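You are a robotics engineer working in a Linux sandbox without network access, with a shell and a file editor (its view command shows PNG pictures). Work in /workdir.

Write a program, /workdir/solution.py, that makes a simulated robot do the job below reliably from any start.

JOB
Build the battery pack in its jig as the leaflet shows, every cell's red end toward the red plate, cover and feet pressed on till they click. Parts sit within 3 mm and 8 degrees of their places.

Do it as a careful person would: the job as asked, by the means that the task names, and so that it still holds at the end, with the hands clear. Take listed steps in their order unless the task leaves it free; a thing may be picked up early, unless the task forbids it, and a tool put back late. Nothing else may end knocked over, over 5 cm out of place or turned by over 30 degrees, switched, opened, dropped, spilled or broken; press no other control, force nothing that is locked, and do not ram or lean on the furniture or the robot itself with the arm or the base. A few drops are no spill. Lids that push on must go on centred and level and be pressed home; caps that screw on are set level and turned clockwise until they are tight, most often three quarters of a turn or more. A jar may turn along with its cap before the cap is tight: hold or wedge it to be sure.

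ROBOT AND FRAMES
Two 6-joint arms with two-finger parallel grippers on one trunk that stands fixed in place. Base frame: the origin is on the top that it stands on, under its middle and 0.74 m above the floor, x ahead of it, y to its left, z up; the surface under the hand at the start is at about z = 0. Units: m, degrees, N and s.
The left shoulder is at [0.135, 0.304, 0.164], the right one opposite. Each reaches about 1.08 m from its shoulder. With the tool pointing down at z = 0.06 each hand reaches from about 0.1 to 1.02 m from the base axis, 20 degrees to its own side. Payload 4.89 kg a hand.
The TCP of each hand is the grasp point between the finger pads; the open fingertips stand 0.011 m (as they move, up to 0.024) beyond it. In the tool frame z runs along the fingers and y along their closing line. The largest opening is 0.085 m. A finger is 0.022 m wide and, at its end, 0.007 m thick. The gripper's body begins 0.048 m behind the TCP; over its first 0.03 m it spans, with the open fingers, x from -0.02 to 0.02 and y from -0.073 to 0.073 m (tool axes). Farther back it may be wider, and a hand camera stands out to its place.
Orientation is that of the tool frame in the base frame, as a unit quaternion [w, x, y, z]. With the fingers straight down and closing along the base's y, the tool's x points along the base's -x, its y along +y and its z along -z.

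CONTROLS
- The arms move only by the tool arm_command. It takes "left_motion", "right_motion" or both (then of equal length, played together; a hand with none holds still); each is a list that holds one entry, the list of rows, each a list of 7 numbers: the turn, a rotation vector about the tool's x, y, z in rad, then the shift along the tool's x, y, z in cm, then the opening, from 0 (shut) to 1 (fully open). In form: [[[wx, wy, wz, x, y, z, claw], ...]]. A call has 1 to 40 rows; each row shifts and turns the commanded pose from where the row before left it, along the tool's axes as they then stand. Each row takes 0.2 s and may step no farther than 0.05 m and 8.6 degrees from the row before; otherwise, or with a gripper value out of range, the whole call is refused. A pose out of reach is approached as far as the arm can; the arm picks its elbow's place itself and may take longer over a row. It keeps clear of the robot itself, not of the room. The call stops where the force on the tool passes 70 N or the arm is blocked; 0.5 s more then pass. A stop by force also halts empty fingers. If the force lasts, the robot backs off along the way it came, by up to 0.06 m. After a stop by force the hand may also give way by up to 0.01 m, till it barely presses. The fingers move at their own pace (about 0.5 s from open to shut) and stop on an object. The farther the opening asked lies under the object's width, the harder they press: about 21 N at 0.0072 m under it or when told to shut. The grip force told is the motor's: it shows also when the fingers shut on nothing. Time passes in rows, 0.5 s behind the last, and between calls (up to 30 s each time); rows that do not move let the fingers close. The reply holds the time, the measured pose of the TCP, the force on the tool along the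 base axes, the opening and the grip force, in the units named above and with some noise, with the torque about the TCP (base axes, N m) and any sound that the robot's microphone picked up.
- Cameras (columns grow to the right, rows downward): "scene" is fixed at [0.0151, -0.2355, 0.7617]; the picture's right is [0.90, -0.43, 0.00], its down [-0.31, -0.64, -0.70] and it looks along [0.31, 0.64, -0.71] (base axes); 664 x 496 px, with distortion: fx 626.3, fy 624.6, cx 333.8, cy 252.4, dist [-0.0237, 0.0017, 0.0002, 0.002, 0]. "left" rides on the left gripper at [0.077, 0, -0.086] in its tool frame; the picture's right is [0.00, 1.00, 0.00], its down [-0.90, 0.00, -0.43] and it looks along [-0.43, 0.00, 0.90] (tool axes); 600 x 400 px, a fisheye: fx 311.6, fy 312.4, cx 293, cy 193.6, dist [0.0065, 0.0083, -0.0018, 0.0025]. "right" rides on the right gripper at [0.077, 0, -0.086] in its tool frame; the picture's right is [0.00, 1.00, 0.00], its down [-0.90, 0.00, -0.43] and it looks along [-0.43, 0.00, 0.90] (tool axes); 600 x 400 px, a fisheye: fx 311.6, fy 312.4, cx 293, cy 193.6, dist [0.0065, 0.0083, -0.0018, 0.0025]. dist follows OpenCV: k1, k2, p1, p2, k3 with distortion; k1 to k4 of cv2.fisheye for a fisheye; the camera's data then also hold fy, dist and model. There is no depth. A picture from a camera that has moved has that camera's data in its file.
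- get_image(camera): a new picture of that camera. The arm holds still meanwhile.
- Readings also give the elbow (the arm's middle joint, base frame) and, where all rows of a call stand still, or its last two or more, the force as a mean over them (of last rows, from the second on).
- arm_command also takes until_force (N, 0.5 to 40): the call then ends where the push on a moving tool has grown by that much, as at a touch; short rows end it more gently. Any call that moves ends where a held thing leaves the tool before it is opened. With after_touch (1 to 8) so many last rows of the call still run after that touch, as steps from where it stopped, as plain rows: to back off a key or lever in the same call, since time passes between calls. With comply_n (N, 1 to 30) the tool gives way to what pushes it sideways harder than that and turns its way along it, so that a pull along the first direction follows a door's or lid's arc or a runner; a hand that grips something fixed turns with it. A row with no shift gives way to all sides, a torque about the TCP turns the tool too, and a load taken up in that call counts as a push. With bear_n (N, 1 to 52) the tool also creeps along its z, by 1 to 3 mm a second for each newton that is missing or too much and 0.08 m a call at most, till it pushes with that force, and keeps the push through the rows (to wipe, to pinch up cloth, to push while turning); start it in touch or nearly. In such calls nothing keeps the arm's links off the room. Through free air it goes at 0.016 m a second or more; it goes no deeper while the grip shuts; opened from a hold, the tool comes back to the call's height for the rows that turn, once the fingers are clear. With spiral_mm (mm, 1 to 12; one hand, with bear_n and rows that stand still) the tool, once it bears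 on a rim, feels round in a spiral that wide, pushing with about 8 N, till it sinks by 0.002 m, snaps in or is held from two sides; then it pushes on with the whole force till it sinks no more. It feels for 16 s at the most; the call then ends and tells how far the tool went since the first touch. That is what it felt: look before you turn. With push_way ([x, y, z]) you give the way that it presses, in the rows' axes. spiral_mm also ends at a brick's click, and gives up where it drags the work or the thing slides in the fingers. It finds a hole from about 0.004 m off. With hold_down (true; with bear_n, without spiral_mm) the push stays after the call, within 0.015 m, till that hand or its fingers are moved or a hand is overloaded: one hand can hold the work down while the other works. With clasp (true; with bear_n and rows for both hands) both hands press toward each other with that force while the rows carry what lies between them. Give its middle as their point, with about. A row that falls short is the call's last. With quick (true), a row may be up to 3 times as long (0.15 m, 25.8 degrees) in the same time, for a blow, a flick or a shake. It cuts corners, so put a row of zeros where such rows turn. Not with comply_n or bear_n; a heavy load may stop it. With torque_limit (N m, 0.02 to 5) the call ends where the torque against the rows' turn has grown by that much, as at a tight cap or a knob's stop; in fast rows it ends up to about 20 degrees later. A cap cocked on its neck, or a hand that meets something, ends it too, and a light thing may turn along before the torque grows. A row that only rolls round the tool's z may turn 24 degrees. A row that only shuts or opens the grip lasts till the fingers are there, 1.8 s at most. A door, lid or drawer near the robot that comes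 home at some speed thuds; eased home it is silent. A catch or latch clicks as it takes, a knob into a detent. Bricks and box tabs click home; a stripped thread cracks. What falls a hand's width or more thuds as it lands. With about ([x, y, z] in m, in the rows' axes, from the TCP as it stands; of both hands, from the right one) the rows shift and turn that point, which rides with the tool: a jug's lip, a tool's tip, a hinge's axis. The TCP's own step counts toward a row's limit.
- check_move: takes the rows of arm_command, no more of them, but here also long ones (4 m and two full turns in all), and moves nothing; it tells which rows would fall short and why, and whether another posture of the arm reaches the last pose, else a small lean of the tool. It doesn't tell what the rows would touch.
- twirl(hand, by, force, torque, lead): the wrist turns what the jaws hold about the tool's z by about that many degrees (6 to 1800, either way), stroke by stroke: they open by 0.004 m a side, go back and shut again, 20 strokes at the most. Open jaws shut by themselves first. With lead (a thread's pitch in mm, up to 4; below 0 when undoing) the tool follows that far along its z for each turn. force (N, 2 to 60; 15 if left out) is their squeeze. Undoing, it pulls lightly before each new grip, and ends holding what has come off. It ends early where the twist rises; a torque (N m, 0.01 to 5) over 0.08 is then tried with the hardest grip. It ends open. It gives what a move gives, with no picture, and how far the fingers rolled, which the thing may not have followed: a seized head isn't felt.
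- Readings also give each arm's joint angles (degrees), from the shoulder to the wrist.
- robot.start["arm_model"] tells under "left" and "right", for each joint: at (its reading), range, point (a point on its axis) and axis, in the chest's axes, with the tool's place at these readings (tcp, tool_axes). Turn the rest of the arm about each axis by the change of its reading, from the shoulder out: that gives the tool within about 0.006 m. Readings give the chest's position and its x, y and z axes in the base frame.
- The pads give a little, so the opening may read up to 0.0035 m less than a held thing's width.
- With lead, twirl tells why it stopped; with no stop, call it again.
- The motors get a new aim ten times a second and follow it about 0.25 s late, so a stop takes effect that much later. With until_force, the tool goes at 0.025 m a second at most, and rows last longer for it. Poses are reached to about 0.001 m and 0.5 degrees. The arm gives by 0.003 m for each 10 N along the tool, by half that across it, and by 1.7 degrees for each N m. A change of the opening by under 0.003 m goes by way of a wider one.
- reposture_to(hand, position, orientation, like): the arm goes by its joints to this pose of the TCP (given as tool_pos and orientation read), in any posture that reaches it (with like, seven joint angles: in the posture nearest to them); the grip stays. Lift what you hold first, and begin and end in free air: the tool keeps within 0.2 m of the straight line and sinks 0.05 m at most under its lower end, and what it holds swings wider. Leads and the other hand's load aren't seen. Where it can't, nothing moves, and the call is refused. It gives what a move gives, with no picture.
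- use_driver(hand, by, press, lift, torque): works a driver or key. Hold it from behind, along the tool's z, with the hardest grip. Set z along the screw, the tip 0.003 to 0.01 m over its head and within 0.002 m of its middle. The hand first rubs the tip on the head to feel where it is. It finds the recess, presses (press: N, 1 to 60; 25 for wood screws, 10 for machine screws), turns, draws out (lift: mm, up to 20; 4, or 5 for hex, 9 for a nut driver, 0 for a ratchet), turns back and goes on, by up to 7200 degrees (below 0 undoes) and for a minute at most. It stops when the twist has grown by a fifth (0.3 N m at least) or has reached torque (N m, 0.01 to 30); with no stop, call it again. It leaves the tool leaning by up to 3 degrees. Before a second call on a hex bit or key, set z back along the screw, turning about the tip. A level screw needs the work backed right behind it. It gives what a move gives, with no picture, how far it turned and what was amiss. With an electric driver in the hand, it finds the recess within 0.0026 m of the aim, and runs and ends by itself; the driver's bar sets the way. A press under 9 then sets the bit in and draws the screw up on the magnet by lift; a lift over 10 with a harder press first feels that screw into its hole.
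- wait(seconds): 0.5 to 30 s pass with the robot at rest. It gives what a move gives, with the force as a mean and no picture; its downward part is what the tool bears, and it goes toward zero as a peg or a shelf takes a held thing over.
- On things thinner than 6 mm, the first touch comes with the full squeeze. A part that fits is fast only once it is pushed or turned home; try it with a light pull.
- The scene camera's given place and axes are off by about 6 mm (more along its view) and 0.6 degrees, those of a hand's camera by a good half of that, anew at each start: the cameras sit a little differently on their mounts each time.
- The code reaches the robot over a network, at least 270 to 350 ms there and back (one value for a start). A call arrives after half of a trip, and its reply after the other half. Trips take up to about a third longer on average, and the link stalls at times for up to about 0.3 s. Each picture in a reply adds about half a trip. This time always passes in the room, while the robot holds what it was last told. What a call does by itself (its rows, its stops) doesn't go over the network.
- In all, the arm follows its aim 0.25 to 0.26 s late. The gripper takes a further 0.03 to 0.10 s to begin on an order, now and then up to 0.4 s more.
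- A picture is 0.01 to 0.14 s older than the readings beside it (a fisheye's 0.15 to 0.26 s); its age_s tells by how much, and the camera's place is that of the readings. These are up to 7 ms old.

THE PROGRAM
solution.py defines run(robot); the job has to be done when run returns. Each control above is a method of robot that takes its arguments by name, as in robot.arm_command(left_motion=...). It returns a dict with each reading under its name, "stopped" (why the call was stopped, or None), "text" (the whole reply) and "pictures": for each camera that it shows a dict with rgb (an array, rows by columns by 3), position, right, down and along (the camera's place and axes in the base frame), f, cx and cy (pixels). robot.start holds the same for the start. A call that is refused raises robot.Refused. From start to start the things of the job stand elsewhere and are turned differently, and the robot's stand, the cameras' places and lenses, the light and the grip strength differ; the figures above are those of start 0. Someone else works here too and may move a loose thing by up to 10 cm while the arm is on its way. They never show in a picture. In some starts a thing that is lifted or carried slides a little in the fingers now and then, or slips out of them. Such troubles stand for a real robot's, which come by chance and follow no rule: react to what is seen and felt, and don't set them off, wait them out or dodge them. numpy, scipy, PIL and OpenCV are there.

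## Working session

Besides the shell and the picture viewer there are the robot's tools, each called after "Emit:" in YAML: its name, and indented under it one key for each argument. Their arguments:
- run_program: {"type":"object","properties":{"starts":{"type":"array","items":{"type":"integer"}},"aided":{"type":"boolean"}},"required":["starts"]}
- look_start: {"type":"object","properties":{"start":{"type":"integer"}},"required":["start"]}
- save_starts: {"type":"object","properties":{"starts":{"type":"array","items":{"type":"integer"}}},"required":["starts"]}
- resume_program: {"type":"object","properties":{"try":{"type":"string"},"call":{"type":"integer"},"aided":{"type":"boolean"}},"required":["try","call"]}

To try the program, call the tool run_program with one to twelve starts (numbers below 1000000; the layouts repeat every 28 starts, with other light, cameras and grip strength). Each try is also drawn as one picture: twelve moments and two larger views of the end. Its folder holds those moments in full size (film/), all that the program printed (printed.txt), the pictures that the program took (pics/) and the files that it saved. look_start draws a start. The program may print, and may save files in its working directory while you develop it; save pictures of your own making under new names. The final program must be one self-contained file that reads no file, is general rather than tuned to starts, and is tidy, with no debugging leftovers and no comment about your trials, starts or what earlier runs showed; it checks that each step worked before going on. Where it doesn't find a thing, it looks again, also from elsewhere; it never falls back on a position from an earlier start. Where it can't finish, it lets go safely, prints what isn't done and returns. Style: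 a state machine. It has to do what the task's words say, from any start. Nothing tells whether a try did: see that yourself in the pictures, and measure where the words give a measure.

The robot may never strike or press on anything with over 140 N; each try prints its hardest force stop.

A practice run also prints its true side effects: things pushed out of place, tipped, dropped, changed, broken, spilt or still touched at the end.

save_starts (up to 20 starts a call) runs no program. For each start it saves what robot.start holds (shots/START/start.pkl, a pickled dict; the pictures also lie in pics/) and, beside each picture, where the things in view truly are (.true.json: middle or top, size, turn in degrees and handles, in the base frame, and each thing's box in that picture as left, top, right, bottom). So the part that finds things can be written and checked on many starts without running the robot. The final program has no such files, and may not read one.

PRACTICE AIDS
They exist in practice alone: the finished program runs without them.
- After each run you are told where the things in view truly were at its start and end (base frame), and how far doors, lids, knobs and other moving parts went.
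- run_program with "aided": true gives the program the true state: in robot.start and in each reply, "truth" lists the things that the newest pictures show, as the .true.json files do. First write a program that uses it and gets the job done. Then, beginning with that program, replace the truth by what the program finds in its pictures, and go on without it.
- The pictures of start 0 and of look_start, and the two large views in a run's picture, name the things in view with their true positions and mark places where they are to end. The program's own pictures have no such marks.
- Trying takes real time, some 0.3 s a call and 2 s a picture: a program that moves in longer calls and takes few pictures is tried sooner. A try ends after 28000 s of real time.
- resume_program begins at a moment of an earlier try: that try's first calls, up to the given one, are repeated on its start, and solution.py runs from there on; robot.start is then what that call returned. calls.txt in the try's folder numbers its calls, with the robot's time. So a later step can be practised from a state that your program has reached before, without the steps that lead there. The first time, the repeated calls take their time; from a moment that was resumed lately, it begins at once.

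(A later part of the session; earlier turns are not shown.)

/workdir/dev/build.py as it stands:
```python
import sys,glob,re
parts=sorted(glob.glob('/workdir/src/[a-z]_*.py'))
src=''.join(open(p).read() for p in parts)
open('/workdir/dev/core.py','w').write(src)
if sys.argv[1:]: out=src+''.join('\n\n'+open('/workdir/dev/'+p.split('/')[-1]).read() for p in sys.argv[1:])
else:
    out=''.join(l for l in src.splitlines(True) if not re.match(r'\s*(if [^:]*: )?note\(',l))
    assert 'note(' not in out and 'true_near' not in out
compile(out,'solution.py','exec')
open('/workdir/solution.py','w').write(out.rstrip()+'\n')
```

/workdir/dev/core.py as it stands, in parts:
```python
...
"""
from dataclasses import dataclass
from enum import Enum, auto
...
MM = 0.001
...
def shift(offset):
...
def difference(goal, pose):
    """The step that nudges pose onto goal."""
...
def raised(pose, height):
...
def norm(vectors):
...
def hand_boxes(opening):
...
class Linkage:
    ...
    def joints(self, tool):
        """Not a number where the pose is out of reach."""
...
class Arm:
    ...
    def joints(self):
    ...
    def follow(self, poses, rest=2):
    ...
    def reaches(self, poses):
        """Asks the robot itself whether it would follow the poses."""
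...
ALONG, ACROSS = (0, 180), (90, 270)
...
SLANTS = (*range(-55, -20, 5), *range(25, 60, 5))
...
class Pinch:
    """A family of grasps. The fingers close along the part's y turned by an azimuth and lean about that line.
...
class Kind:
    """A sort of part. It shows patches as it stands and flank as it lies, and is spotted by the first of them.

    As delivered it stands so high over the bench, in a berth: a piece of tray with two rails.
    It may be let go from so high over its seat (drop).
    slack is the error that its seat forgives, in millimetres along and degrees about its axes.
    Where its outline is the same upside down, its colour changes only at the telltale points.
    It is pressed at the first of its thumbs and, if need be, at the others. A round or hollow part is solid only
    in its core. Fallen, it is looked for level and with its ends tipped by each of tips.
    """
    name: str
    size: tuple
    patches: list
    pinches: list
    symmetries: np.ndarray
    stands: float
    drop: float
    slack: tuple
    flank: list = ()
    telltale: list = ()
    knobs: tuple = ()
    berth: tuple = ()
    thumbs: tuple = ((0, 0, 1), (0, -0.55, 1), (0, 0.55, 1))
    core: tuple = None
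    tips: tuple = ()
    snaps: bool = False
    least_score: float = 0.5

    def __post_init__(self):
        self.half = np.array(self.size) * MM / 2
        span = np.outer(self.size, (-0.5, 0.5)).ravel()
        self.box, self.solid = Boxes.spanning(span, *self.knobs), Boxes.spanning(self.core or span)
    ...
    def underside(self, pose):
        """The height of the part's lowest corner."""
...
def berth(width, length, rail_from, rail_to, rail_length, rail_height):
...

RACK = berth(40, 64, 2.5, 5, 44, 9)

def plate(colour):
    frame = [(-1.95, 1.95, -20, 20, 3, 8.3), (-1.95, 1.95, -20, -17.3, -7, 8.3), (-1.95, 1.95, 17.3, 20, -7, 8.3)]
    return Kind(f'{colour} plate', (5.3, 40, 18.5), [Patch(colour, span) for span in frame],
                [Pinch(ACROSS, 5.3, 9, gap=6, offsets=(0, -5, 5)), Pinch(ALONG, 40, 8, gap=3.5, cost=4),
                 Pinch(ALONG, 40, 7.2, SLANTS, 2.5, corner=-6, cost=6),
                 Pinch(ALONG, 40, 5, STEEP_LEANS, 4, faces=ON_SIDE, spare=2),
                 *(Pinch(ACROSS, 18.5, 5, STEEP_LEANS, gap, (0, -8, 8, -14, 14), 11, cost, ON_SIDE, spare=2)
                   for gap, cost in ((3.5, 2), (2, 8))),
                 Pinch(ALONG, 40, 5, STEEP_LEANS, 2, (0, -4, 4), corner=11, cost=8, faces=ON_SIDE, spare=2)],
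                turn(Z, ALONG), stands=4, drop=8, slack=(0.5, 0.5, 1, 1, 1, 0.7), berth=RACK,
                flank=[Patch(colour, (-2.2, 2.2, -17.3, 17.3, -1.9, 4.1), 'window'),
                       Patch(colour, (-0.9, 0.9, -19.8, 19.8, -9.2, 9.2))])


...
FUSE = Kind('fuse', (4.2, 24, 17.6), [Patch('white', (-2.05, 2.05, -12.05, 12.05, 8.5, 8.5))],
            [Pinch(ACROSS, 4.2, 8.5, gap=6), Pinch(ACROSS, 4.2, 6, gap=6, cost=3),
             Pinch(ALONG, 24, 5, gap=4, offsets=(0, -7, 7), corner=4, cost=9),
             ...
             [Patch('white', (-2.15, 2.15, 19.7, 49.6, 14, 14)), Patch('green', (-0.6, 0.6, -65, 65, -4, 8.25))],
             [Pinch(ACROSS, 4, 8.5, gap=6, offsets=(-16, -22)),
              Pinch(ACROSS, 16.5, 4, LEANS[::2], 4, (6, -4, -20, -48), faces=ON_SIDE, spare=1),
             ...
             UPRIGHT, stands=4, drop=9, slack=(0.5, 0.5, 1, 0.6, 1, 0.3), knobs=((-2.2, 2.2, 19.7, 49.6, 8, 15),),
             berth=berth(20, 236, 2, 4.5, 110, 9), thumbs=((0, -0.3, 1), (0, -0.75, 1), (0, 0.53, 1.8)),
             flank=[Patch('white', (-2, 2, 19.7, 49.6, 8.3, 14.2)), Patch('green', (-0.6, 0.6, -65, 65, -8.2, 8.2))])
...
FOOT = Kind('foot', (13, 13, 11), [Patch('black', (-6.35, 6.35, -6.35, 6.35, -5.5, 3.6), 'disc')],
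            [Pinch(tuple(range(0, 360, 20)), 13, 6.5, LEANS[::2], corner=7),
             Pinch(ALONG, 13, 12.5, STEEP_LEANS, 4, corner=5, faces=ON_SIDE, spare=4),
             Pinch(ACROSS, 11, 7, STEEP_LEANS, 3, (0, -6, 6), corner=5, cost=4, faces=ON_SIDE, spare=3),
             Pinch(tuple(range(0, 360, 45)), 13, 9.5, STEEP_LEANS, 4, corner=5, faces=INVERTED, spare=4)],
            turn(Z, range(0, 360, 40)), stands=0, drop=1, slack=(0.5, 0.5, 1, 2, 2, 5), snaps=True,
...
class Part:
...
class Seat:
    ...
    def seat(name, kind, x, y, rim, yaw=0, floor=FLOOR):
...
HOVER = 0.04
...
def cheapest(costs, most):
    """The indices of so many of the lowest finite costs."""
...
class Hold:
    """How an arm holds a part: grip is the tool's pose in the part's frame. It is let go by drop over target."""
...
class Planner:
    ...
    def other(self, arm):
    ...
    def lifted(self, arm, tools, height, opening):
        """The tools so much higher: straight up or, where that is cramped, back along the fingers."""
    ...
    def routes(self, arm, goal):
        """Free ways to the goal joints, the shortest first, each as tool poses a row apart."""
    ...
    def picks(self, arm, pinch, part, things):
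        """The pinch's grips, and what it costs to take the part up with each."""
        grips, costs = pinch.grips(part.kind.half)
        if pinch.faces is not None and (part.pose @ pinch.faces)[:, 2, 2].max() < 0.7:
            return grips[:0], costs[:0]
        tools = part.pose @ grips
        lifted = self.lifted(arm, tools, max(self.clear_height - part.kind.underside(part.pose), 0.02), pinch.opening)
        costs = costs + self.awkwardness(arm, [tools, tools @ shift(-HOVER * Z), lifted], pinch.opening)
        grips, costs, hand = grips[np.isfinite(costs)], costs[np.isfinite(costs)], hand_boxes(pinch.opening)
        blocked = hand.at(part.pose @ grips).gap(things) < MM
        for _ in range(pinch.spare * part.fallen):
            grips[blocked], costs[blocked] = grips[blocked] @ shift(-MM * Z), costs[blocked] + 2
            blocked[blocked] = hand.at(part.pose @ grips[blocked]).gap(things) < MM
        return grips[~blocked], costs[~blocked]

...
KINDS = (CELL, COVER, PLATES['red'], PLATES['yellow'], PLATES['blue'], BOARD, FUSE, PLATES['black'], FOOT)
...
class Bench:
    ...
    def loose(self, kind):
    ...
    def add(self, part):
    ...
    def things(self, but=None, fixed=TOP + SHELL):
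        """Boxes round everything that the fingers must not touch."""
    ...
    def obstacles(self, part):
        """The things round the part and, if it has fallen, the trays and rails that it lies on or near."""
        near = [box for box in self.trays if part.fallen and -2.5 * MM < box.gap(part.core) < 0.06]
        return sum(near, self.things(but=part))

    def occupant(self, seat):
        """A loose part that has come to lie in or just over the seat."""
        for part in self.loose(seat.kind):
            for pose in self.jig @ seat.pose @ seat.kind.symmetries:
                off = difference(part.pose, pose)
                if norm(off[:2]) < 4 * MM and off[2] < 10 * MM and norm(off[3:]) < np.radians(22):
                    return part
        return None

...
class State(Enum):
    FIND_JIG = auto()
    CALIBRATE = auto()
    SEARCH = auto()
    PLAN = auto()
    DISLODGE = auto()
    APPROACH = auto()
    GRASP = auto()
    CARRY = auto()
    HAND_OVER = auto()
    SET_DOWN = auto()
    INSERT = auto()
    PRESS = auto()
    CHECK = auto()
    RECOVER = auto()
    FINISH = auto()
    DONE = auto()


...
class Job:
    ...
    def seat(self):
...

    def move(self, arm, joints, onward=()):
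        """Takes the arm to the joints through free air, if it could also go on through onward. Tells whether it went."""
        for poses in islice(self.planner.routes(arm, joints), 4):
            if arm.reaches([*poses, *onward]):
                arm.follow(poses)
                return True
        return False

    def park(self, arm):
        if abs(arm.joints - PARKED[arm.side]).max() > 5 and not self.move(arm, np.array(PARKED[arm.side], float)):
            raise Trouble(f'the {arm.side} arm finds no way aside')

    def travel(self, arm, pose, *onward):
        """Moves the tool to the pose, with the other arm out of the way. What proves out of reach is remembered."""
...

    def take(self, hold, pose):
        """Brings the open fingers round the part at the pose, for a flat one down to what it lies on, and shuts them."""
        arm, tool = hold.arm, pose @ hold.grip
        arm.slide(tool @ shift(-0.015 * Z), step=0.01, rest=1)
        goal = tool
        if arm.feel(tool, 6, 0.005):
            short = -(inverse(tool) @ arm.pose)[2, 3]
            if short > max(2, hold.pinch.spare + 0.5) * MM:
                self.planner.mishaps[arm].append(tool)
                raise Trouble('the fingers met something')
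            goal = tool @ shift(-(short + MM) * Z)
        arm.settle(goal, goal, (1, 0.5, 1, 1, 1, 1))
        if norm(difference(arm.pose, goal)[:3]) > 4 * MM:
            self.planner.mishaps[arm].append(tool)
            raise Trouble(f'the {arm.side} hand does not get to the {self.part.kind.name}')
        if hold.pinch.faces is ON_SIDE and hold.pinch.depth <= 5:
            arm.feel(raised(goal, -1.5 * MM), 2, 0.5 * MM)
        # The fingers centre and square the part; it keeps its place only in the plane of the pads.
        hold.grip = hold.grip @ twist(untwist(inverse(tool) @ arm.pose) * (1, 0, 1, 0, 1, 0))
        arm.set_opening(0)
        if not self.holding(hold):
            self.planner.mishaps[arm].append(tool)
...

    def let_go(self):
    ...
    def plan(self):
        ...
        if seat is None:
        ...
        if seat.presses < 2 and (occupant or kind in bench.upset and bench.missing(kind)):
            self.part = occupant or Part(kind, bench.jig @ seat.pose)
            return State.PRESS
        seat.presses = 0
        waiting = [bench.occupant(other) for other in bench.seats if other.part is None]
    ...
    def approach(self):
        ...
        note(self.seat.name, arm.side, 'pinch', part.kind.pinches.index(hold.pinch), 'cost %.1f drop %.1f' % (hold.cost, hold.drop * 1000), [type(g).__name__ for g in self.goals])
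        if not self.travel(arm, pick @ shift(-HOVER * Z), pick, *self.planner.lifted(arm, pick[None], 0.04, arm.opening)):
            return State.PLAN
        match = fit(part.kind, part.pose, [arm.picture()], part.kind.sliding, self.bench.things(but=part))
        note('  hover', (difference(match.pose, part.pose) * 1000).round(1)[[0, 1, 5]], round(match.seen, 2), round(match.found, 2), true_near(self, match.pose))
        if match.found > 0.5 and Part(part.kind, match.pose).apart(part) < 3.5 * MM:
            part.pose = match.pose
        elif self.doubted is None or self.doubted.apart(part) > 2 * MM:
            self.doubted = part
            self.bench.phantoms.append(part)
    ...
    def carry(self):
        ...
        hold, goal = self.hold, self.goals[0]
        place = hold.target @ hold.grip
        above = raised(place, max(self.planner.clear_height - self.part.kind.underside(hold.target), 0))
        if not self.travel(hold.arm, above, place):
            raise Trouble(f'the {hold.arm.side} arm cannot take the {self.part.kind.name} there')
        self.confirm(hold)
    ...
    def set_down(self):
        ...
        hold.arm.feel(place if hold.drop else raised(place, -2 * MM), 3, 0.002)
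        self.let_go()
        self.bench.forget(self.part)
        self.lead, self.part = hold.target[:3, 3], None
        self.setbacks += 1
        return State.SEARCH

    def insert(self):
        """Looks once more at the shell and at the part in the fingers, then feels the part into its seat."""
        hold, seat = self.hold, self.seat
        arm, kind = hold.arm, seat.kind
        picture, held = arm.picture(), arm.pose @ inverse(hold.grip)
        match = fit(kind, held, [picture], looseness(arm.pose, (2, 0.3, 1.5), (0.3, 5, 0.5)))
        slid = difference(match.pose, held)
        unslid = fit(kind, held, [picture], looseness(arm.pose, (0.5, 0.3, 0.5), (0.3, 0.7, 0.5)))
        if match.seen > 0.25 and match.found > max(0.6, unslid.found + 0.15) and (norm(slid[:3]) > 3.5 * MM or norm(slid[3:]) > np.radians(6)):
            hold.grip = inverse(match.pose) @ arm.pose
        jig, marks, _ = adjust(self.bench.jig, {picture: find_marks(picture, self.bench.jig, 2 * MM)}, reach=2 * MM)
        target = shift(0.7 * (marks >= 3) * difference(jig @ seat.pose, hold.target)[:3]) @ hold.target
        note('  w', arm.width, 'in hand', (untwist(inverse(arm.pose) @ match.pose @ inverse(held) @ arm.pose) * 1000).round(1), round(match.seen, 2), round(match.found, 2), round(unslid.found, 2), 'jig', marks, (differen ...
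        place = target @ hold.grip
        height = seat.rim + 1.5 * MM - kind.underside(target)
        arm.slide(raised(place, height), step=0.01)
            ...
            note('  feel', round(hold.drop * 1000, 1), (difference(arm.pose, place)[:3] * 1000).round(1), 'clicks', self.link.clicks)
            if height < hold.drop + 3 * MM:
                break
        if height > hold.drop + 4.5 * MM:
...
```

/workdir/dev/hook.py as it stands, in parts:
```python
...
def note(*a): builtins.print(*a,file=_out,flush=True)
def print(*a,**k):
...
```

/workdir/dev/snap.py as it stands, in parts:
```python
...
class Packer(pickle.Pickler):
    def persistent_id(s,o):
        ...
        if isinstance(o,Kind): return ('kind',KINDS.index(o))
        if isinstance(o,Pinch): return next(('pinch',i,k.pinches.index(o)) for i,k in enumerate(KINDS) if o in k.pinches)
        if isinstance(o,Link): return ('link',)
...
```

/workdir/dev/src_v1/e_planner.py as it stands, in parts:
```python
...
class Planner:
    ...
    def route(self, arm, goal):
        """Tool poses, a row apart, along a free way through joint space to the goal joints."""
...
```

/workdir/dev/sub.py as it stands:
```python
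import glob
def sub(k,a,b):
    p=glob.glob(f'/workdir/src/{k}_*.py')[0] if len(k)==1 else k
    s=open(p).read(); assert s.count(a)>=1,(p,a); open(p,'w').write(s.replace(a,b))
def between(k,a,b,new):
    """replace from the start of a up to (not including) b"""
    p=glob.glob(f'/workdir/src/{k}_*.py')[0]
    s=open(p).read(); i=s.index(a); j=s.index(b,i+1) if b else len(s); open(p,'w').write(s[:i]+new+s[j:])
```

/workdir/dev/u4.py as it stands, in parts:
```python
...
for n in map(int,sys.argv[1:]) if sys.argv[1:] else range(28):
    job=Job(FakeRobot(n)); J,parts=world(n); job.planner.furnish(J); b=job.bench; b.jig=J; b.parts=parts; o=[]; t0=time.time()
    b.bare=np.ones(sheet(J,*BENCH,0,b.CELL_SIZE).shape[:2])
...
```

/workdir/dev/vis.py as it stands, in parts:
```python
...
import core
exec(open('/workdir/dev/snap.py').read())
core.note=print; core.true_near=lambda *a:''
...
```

```bash
cd /workdir/dev; cp -r ../src src_v3; (python3 u4.py $(seq 0 2 27) > u4a.txt 2>&1 &); python3 u4.py $(seq 1 2 27) > u4b.txt 2>&1; sleep 5; cat u4a.txt u4b.txt | sort -n > u4_old.txt
cat > e.py <<'EOF'
from sub import *
sub('d',"RACK = berth(40, 64, 2.5, 5, 44, 9)","RACK = berth(40, 64, 2.5, 5, 44, 10)")
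sub('d',"berth(20, 236, 2, 4.5, 110, 9)","berth(20, 236, 2, 5, 110, 10)")
sub('d',"[Pinch(ACROSS, 5.3, 9, gap=6, offsets=(0, -5, 5)), Pinch(ALONG, 40, 8, gap=3.5, cost=4),","[Pinch(ACROSS, 5.3, 9, gap=6, offsets=(0, -5, 5), spare=3), Pinch(ALONG, 40, 8, gap=3.5, cost=7, spare=2),")
sub('d',"Pinch(ALONG, 40, 7.2, SLANTS, 2.5, corner=-6, cost=6),","Pinch(ALONG, 40, 7.2, SLANTS, 2.5, corner=-6, cost=9),")
sub('d',"[Pinch(ACROSS, 4.2, 8.5, gap=6), Pinch(ACROSS, 4.2, 6, gap=6, cost=3),","[Pinch(ACROSS, 4.2, 8.5, gap=6, spare=3), Pinch(ACROSS, 4.2, 6, gap=6, cost=3),")
sub('d',"[Pinch(ACROSS, 4, 8.5, gap=6, offsets=(-16, -22)),","[Pinch(ACROSS, 4, 8.5, gap=6, offsets=(-16, -22), spare=3),")
sub('d',"slack=(0.5, 0.5, 1, 1, 1, 0.7), berth=RACK,\n","slack=(0.5, 0.5, 1, 1, 1, 0.7), berth=RACK,\n                squaring=Pinch(ACROSS, 5.3, 4.5, gap=11, offsets=(0, -5, 5), spare=1),\n")
sub('d',"    berth: tuple = ()\n","    berth: tuple = ()\n    squaring: Pinch = None\n")
sub('d',"    It may be let go from so high over its seat (drop).\n","    It may be let go from so high over its seat (drop); if it can lean there, the squaring pinch stands it upright.\n")
sub('e',"""        grips, costs, hand = grips[np.isfinite(costs)], costs[np.isfinite(costs)], hand_boxes(pinch.opening)
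""","""        grips, costs = grips[np.isfinite(costs)], costs[np.isfinite(costs)]
        hand = hand_boxes(pinch.opening) + hand_boxes(pinch.width * MM)
""")
sub('e',"range(pinch.spare * part.fallen)","range(pinch.spare)")
sub('e',"costs[blocked] + 2\n","costs[blocked] + 1.5\n")
sub('f',"""\"\"\"The things round the part and, if it has fallen, the trays and rails that it lies on or near.\"\"\"
        near = [box for box in self.trays if part.fallen and -2.5""","""\"\"\"The things round the part, with the trays and rails that it lies on or near.\"\"\"
        near = [box for box in self.trays if -2.5""")
sub('f',"""        for part in self.loose(seat.kind):
            for pose""","""        leeway = 1.6 if seat.kind.squaring else 1
        for part in self.loose(seat.kind):
            for pose""")
sub('f',"if norm(off[:2]) < 4 * MM and off[2] < 10 * MM and norm(off[3:]) < np.radians(22):","if norm(off[:2]) < 4 * MM * leeway and off[2] < 10 * MM and norm(off[3:]) < np.radians(22) * leeway:")
sub('g',"    INSERT = auto()\n","    INSERT = auto()\n    SQUARE = auto()\n")
sub('g',"""            self.part = occupant or Part(kind, bench.jig @ seat.pose)
            return State.PRESS
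""","""            self.part = occupant or Part(kind, bench.jig @ seat.pose)
            return State.SQUARE if kind.squaring else State.PRESS
""")
sub('g',"""        self.let_go()
        return State.PRESS

""","""        self.let_go()
        return State.SQUARE if kind.squaring and hold.pinch.width > kind.squaring.width else State.PRESS

    def square(self):
        \"\"\"Shuts the fingers round the top edge of a plate that may lean in its slot. The press tells if it is there.\"\"\"
        pinch, upright = self.part.kind.squaring, Part(self.part.kind, self.bench.jig @ self.seat.pose)
        for arm in (self.arm, self.planner.other(self.arm)):
            grips, costs = self.planner.picks(arm, pinch, upright, self.bench.things(but=self.part))
            for index in cheapest(costs + abs(arm.linkage.joints(upright.pose @ grips) - arm.joints).max(-1) / 60, 2):
                arm.opening, tool = pinch.opening, upright.pose @ grips[index]
                if self.travel(arm, tool @ shift(-HOVER * Z), tool):
                    self.hold = Hold(arm, pinch, grips[index], costs[index])
                    with suppress(Trouble):
                        self.take(self.hold, upright.pose)
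                    note('  squared', arm.side, arm.width)
                    self.let_go()
                    return State.PRESS
        note('  not squared')
        return State.PRESS

""")
sub('a',"from dataclasses import","from contextlib import suppress\nfrom dataclasses import")
sub('g',"            if height < hold.drop + 3 * MM:\n","            if height < hold.drop + 3 * MM or kind is FOOT and self.link.clicks > self.clicks:\n")
# delivery pre-check
sub('g',"""        if not self.travel(arm, pick @ shift(-HOVER * Z), pick, *self.planner.lifted(arm, pick[None], 0.04, arm.opening)):
            return State.PLAN
""","""        if not self.travel(arm, pick @ shift(-HOVER * Z), pick, *self.planner.lifted(arm, pick[None], 0.04, arm.opening)):
            return State.PLAN
        above, place = self.delivery(hold)
        if self.route(arm, arm.linkage.joints(above), [place]) is None:
            self.planner.mishaps[arm].append(place)
            note('  undeliverable')
            return State.PLAN
""")
sub('g',"""        place = hold.target @ hold.grip
        above = raised(place, max(self.planner.clear_height - self.part.kind.underside(hold.target), 0))
        if not self.travel(hold.arm, above, place):
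""","""        if not self.travel(hold.arm, *self.delivery(hold)):
""")
sub('g',"""    def take(self, hold, pose):""","""    def delivery(self, hold):
        \"\"\"The tool's poses over the hold's target and at it.\"\"\"
        place = hold.target @ hold.grip
        return raised(place, max(self.planner.clear_height - self.part.kind.underside(hold.target), 0)), place

    def take(self, hold, pose):""")
between('g','    def move(self, arm','    def park(',"""    def route(self, arm, joints, onward=()):
        \"\"\"A way to the joints through free air, from which the arm could also go on through onward; None if there is none.\"\"\"
        return next((poses for poses in islice(self.planner.routes(arm, joints), 4) if arm.reaches([*poses, *onward])), None)

    def move(self, arm, joints, onward=()):
        \"\"\"Takes the arm along such a way. Tells whether it went.\"\"\"
        poses = self.route(arm, joints, onward)
        if poses:
            arm.follow(poses)
        return bool(poses)

""")
sub('/workdir/dev/snap.py',"        if isinstance(o,Pinch): return next(('pinch',i,k.pinches.index(o)) for i,k in enumerate(KINDS) if o in k.pinches)","        if isinstance(o,Pinch): return next((('pinch',i,k.pinches.index(o)) for i,k in enumerate(KINDS) if o in k.pinches),('none',))")
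sub('/workdir/dev/u4.py',"b.parts=parts;","[b.add(p) for p in parts];")
EOF
python3 e.py; cd ..; python3 dev/build.py snap.py hook.py; cd dev;  (python3 u4.py $(seq 0 2 27) > u4a.txt 2>&1 &); python3 u4.py $(seq 1 2 27) > u4b.txt 2>&1; sleep 8; cat u4a.txt u4b.txt | sort -n > u4_new.txt; python3 - <<'EOF'
for a,b in zip(open('u4_old.txt'),open('u4_new.txt')):
    a,b=a.split(),b.split(); print(a[0],[f'{i}:{x}>{y}' for i,(x,y) in enumerate(zip(a[1:-1],b[1:-1])) if x!=y],a[-1],b[-1])
EOF
```

```text
0 ['0:r1:15/15d5c7>l:15/15d6c11', '1:r1:25/25d4c8>l1:15/15d4c11', '2:r:5/5d0c2>l:0/0d0c2', '3:r1:30/30d7c12>l1:25/25d6c15', '4:r:0/0d6c3>l:0/0d6c3', '5:r:0/0d5c1>l:10/10d6c2', '6:r:0/0d8c3>l:10/10d9c3', '7:r:0/0d8c2>l:0/0d8c2', '8:r:0/0d8c2>l:0/0d8c2', '11:r:5/5d8c3>r:0/0d8c2'] 12s 15s
1 ['3:l1:10/10d4c8>l1:10/10d4c11'] 12s 14s
2 ['3:l1:15/15d5c9>l1:15/15d5c12'] 13s 16s
3 ['3:r:30/30d3c6>r:20/20d2c7', '5:r:25/25d8c5>r1:20/20d5c6'] 12s 14s
4 ['3:l1:10/10d4c7>l1:10/10d4c10'] 12s 14s
5 ['3:r:25/25d2c5>r:20/20d2c5'] 11s 15s
6 ['3:l1:10/10d4c13>l1:10/10d4c16'] 11s 15s
7 ['3:r1:10/10d4c9>r1:10/10d4c12'] 11s 14s
8 ['0:l:30/30d8c7>l:25/25d6c9', '1:l:35/35d8c9>l:35/35d7c11', '3:l:40/40d4c10>r:20/20d2c11', '4:l:0/0d6c3>r:0/0d6c3'] 12s 13s
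9 ['1:l:25/25d7c6>l:20/20d7c6', '3:r:35/35d4c9>r:35/35d2c12', '5:r:20/20d7c4>r:20/20d6c5'] 11s 14s
10 ['3:r:25/25d2c5>l:20/20d2c4', '4:r:0/0d6c3>l:0/0d6c3', '5:r:25/25d8c5>r:25/25d7c6'] 11s 14s
11 ['1:l:30/30d8c7>l:25/25d6c9', '3:l:40/40d4c9>r:20/20d2c9', '4:l:0/0d6c3>r:0/0d6c3', '5:l:10/10d6c3>r:0/0d5c1', '6:l:10/10d9c3>r:0/0d8c3', '7:l:0/0d8c2>r:0/0d8c2', '8:l:0/0d8c2>r:0/0d8c2', '11:r:0/0d8c2>r:0/0d8c3'] 11s 14s
12 ['4:l:20/20d8c10>l:15/15d7c12', '5:l:25/25d8c5>l:25/25d7c7'] 7s 8s
13 ['3:r1:15/15d5c7>l:10/10d1c9', '4:r:0/0d6c3>l:0/0d6c3', '5:r:5/5d5c2>l:15/15d6c3', '6:r:0/0d8c3>l:10/10d9c3', '7:r:0/0d8c2>l:0/0d8c2', '8:r:0/0d8c2>l:0/0d8c2'] 11s 13s
14 ['0:r1:25/25d6c9>r1:25/25d6c12', '1:r1:30/30d5c11>r1:30/30d5c14', '2:r1:15/15d5c7>l:10/10d0c7', '3:r1:35/35d7c17>l1:40/40d8c21', '4:r:0/0d6c3>l:0/0d6c3', '5:r:5/5d5c3>l:0/0d5c4', '6:r:0/0d8c3>l:10/10d9c3', '7:r:0/0d8c2>l:0/0d8c2', '8:r:0/0d8c2>l:0/0d8c2'] 11s 14s
15 ['3:l1:40/40d8c21>l1:40/40d8c24', '4:l:20/20d8c10>l:15/15d7c12', '5:l:25/25d8c5>l:25/25d7c6'] 7s 7s
16 ['1:l1:20/20d4c7>l:5/5d5c7', '4:l:20/20d8c10>l:15/15d7c12'] 9s 11s
17 ['3:r:25/25d2c5>l:20/20d2c3', '4:r:0/0d6c3>l:0/0d6c3', '5:r:30/30d8c7>r1:25/25d5c8'] 12s 15s
18 ['3:l1:15/15d5c11>l1:15/15d5c14'] 12s 15s
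19 ['0:r1:20/20d6c8>r1:20/20d6c11', '1:r1:30/30d5c10>r1:30/30d5c13', '2:r1:10/10d4c6>l:10/10d0c6', '3:r1:35/35d7c14>l1:30/30d7c18', '4:r:0/0d6c3>l:0/0d6c3', '5:r:0/0d5c3>l:10/10d6c3', '6:r:0/0d8c3>l:10/10d9c3', '7:r:0/0d8c2>l:0/0d8c2', '8:r:0/0d8c2>l:0/0d8c2'] 11s 13s
20 ['3:l1:40/40d8c18>l1:40/40d8c21', '4:l:20/20d8c10>l:15/15d7c12', '5:l:25/25d8c5>l:25/25d7c6'] 7s 7s
21 ['1:l:25/25d7c5>l:20/20d7c6', '3:r:30/30d3c7>r:25/25d2c9'] 12s 15s
22 ['3:l1:40/40d8c22>l1:40/40d8c25', '4:l:20/20d8c10>l:15/15d7c12', '5:l:25/25d8c5>l:25/25d7c6'] 6s 7s
23 ['3:r1:15/15d5c7>r:20/20d2c8'] 11s 14s
24 ['0:l:35/35d8c8>l:35/35d7c11', '1:l1:15/15d4c11>l1:15/15d4c14', '3:r:40/40d4c15>r:35/35d2c18'] 10s 14s
25 ['3:l1:10/10d4c13>l1:10/10d4c16'] 12s 13s
26 ['3:l1:5/5d4c13>l1:5/5d4c16'] 12s 13s
27 ['1:r1:10/10d4c8>r1:10/10d4c11', '3:r1:20/20d6c9>r1:20/20d6c12'] 10s 12s
```

```bash
cd /workdir; grep -c "def square\|def delivery\|def route" src/g_job.py; grep -c "NONE\|ROUND" dev/u4_new.txt; python3 dev/build.py snap.py hook.py; awk 'length>130' src/*.py; ls runs | tail -2
```

```text
3
1
            if kind in self.upset: note('   cand', kind.name, [(round(s, 2), (p.pose[:3, 3] * 1000).round().astype(int).tolist(), round(float(p.pose[2, 2]), 1), int(self.possible(p))) for p, s in sorted(scores.items(), key=lambda x: -x[1])[:3]])
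            note('calibrated', arm.side, len(pictures), marks, round(miss, 2), (untwist(arm.camera.mount) * 1000).round(1), (untwist(jig) * 1000).round(1))
        note(self.seat.name, arm.side, 'pinch', part.kind.pinches.index(hold.pinch), 'cost %.1f drop %.1f' % (hold.cost, hold.drop * 1000), [type(g).__name__ for g in self.goals])
        note('  hover', (difference(match.pose, part.pose) * 1000).round(1)[[0, 1, 5]], round(match.seen, 2), round(match.found, 2), true_near(self, match.pose))
        if match.seen > 0.25 and match.found > max(0.6, unslid.found + 0.15) and (norm(slid[:3]) > 3.5 * MM or norm(slid[3:]) > np.radians(6)):
        note('  w', arm.width, 'in hand', (untwist(inverse(arm.pose) @ match.pose @ inverse(held) @ arm.pose) * 1000).round(1), round(match.seen, 2), round(match.found, 2), round(unslid.found, 2), 'jig', marks, (difference(target, hold.target)[:2] * 1000).round(1), true_near(self, held))
            note('  feel', round(hold.drop * 1000, 1), (difference(arm.pose, place)[:3] * 1000).round(1), 'clicks', self.link.clicks)
041_start160
041_start162
```

```bash
cd /workdir/dev; grep "NONE\|ROUND" u4_new.txt u4_old.txt | cut -c1-260; cat > e.py <<'EOF'
from sub import *
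sub('g',"""        slid = difference(match.pose, held)
        unslid""","""        slid = (norm(difference(match.pose, held).reshape(2, 3)) > (3.5 * MM, np.radians(6))).any()
        unslid""")
sub('g',"if match.seen > 0.25 and match.found > max(0.6, unslid.found + 0.15) and (norm(slid[:3]) > 3.5 * MM or norm(slid[3:]) > np.radians(6)):","if slid and match.seen > 0.25 and match.found > max(0.6, unslid.found + 0.15):")
EOF
python3 e.py; cd ..; python3 dev/build.py snap.py hook.py; python3 -c "import solution" && rm -f out.txt
```

```text
u4_new.txt:16 l:10/10d5c4 l:5/5d5c7 l:15/15d1c5 l:10/10d0c12 l:15/15d7c12 l:15/15d6c8 l:15/15d9c3 l:15/15d9c4 l:15/15d9c4 l:20/20d9c4 l:20/20d9c5 l:15/15d9c5 l1:20/27d0c13ROUND2 l:10/10d0c1 l:20/20d0c3 11s
u4_old.txt:16 l:10/10d5c4 l1:20/20d4c7 l:15/15d1c5 l:10/10d0c12 l:20/20d8c10 l:15/15d6c8 l:15/15d9c3 l:15/15d9c4 l:15/15d9c4 l:20/20d9c4 l:20/20d9c5 l:15/15d9c5 l1:20/27d0c13ROUND2 l:10/10d0c1 l:20/20d0c3 9s
```

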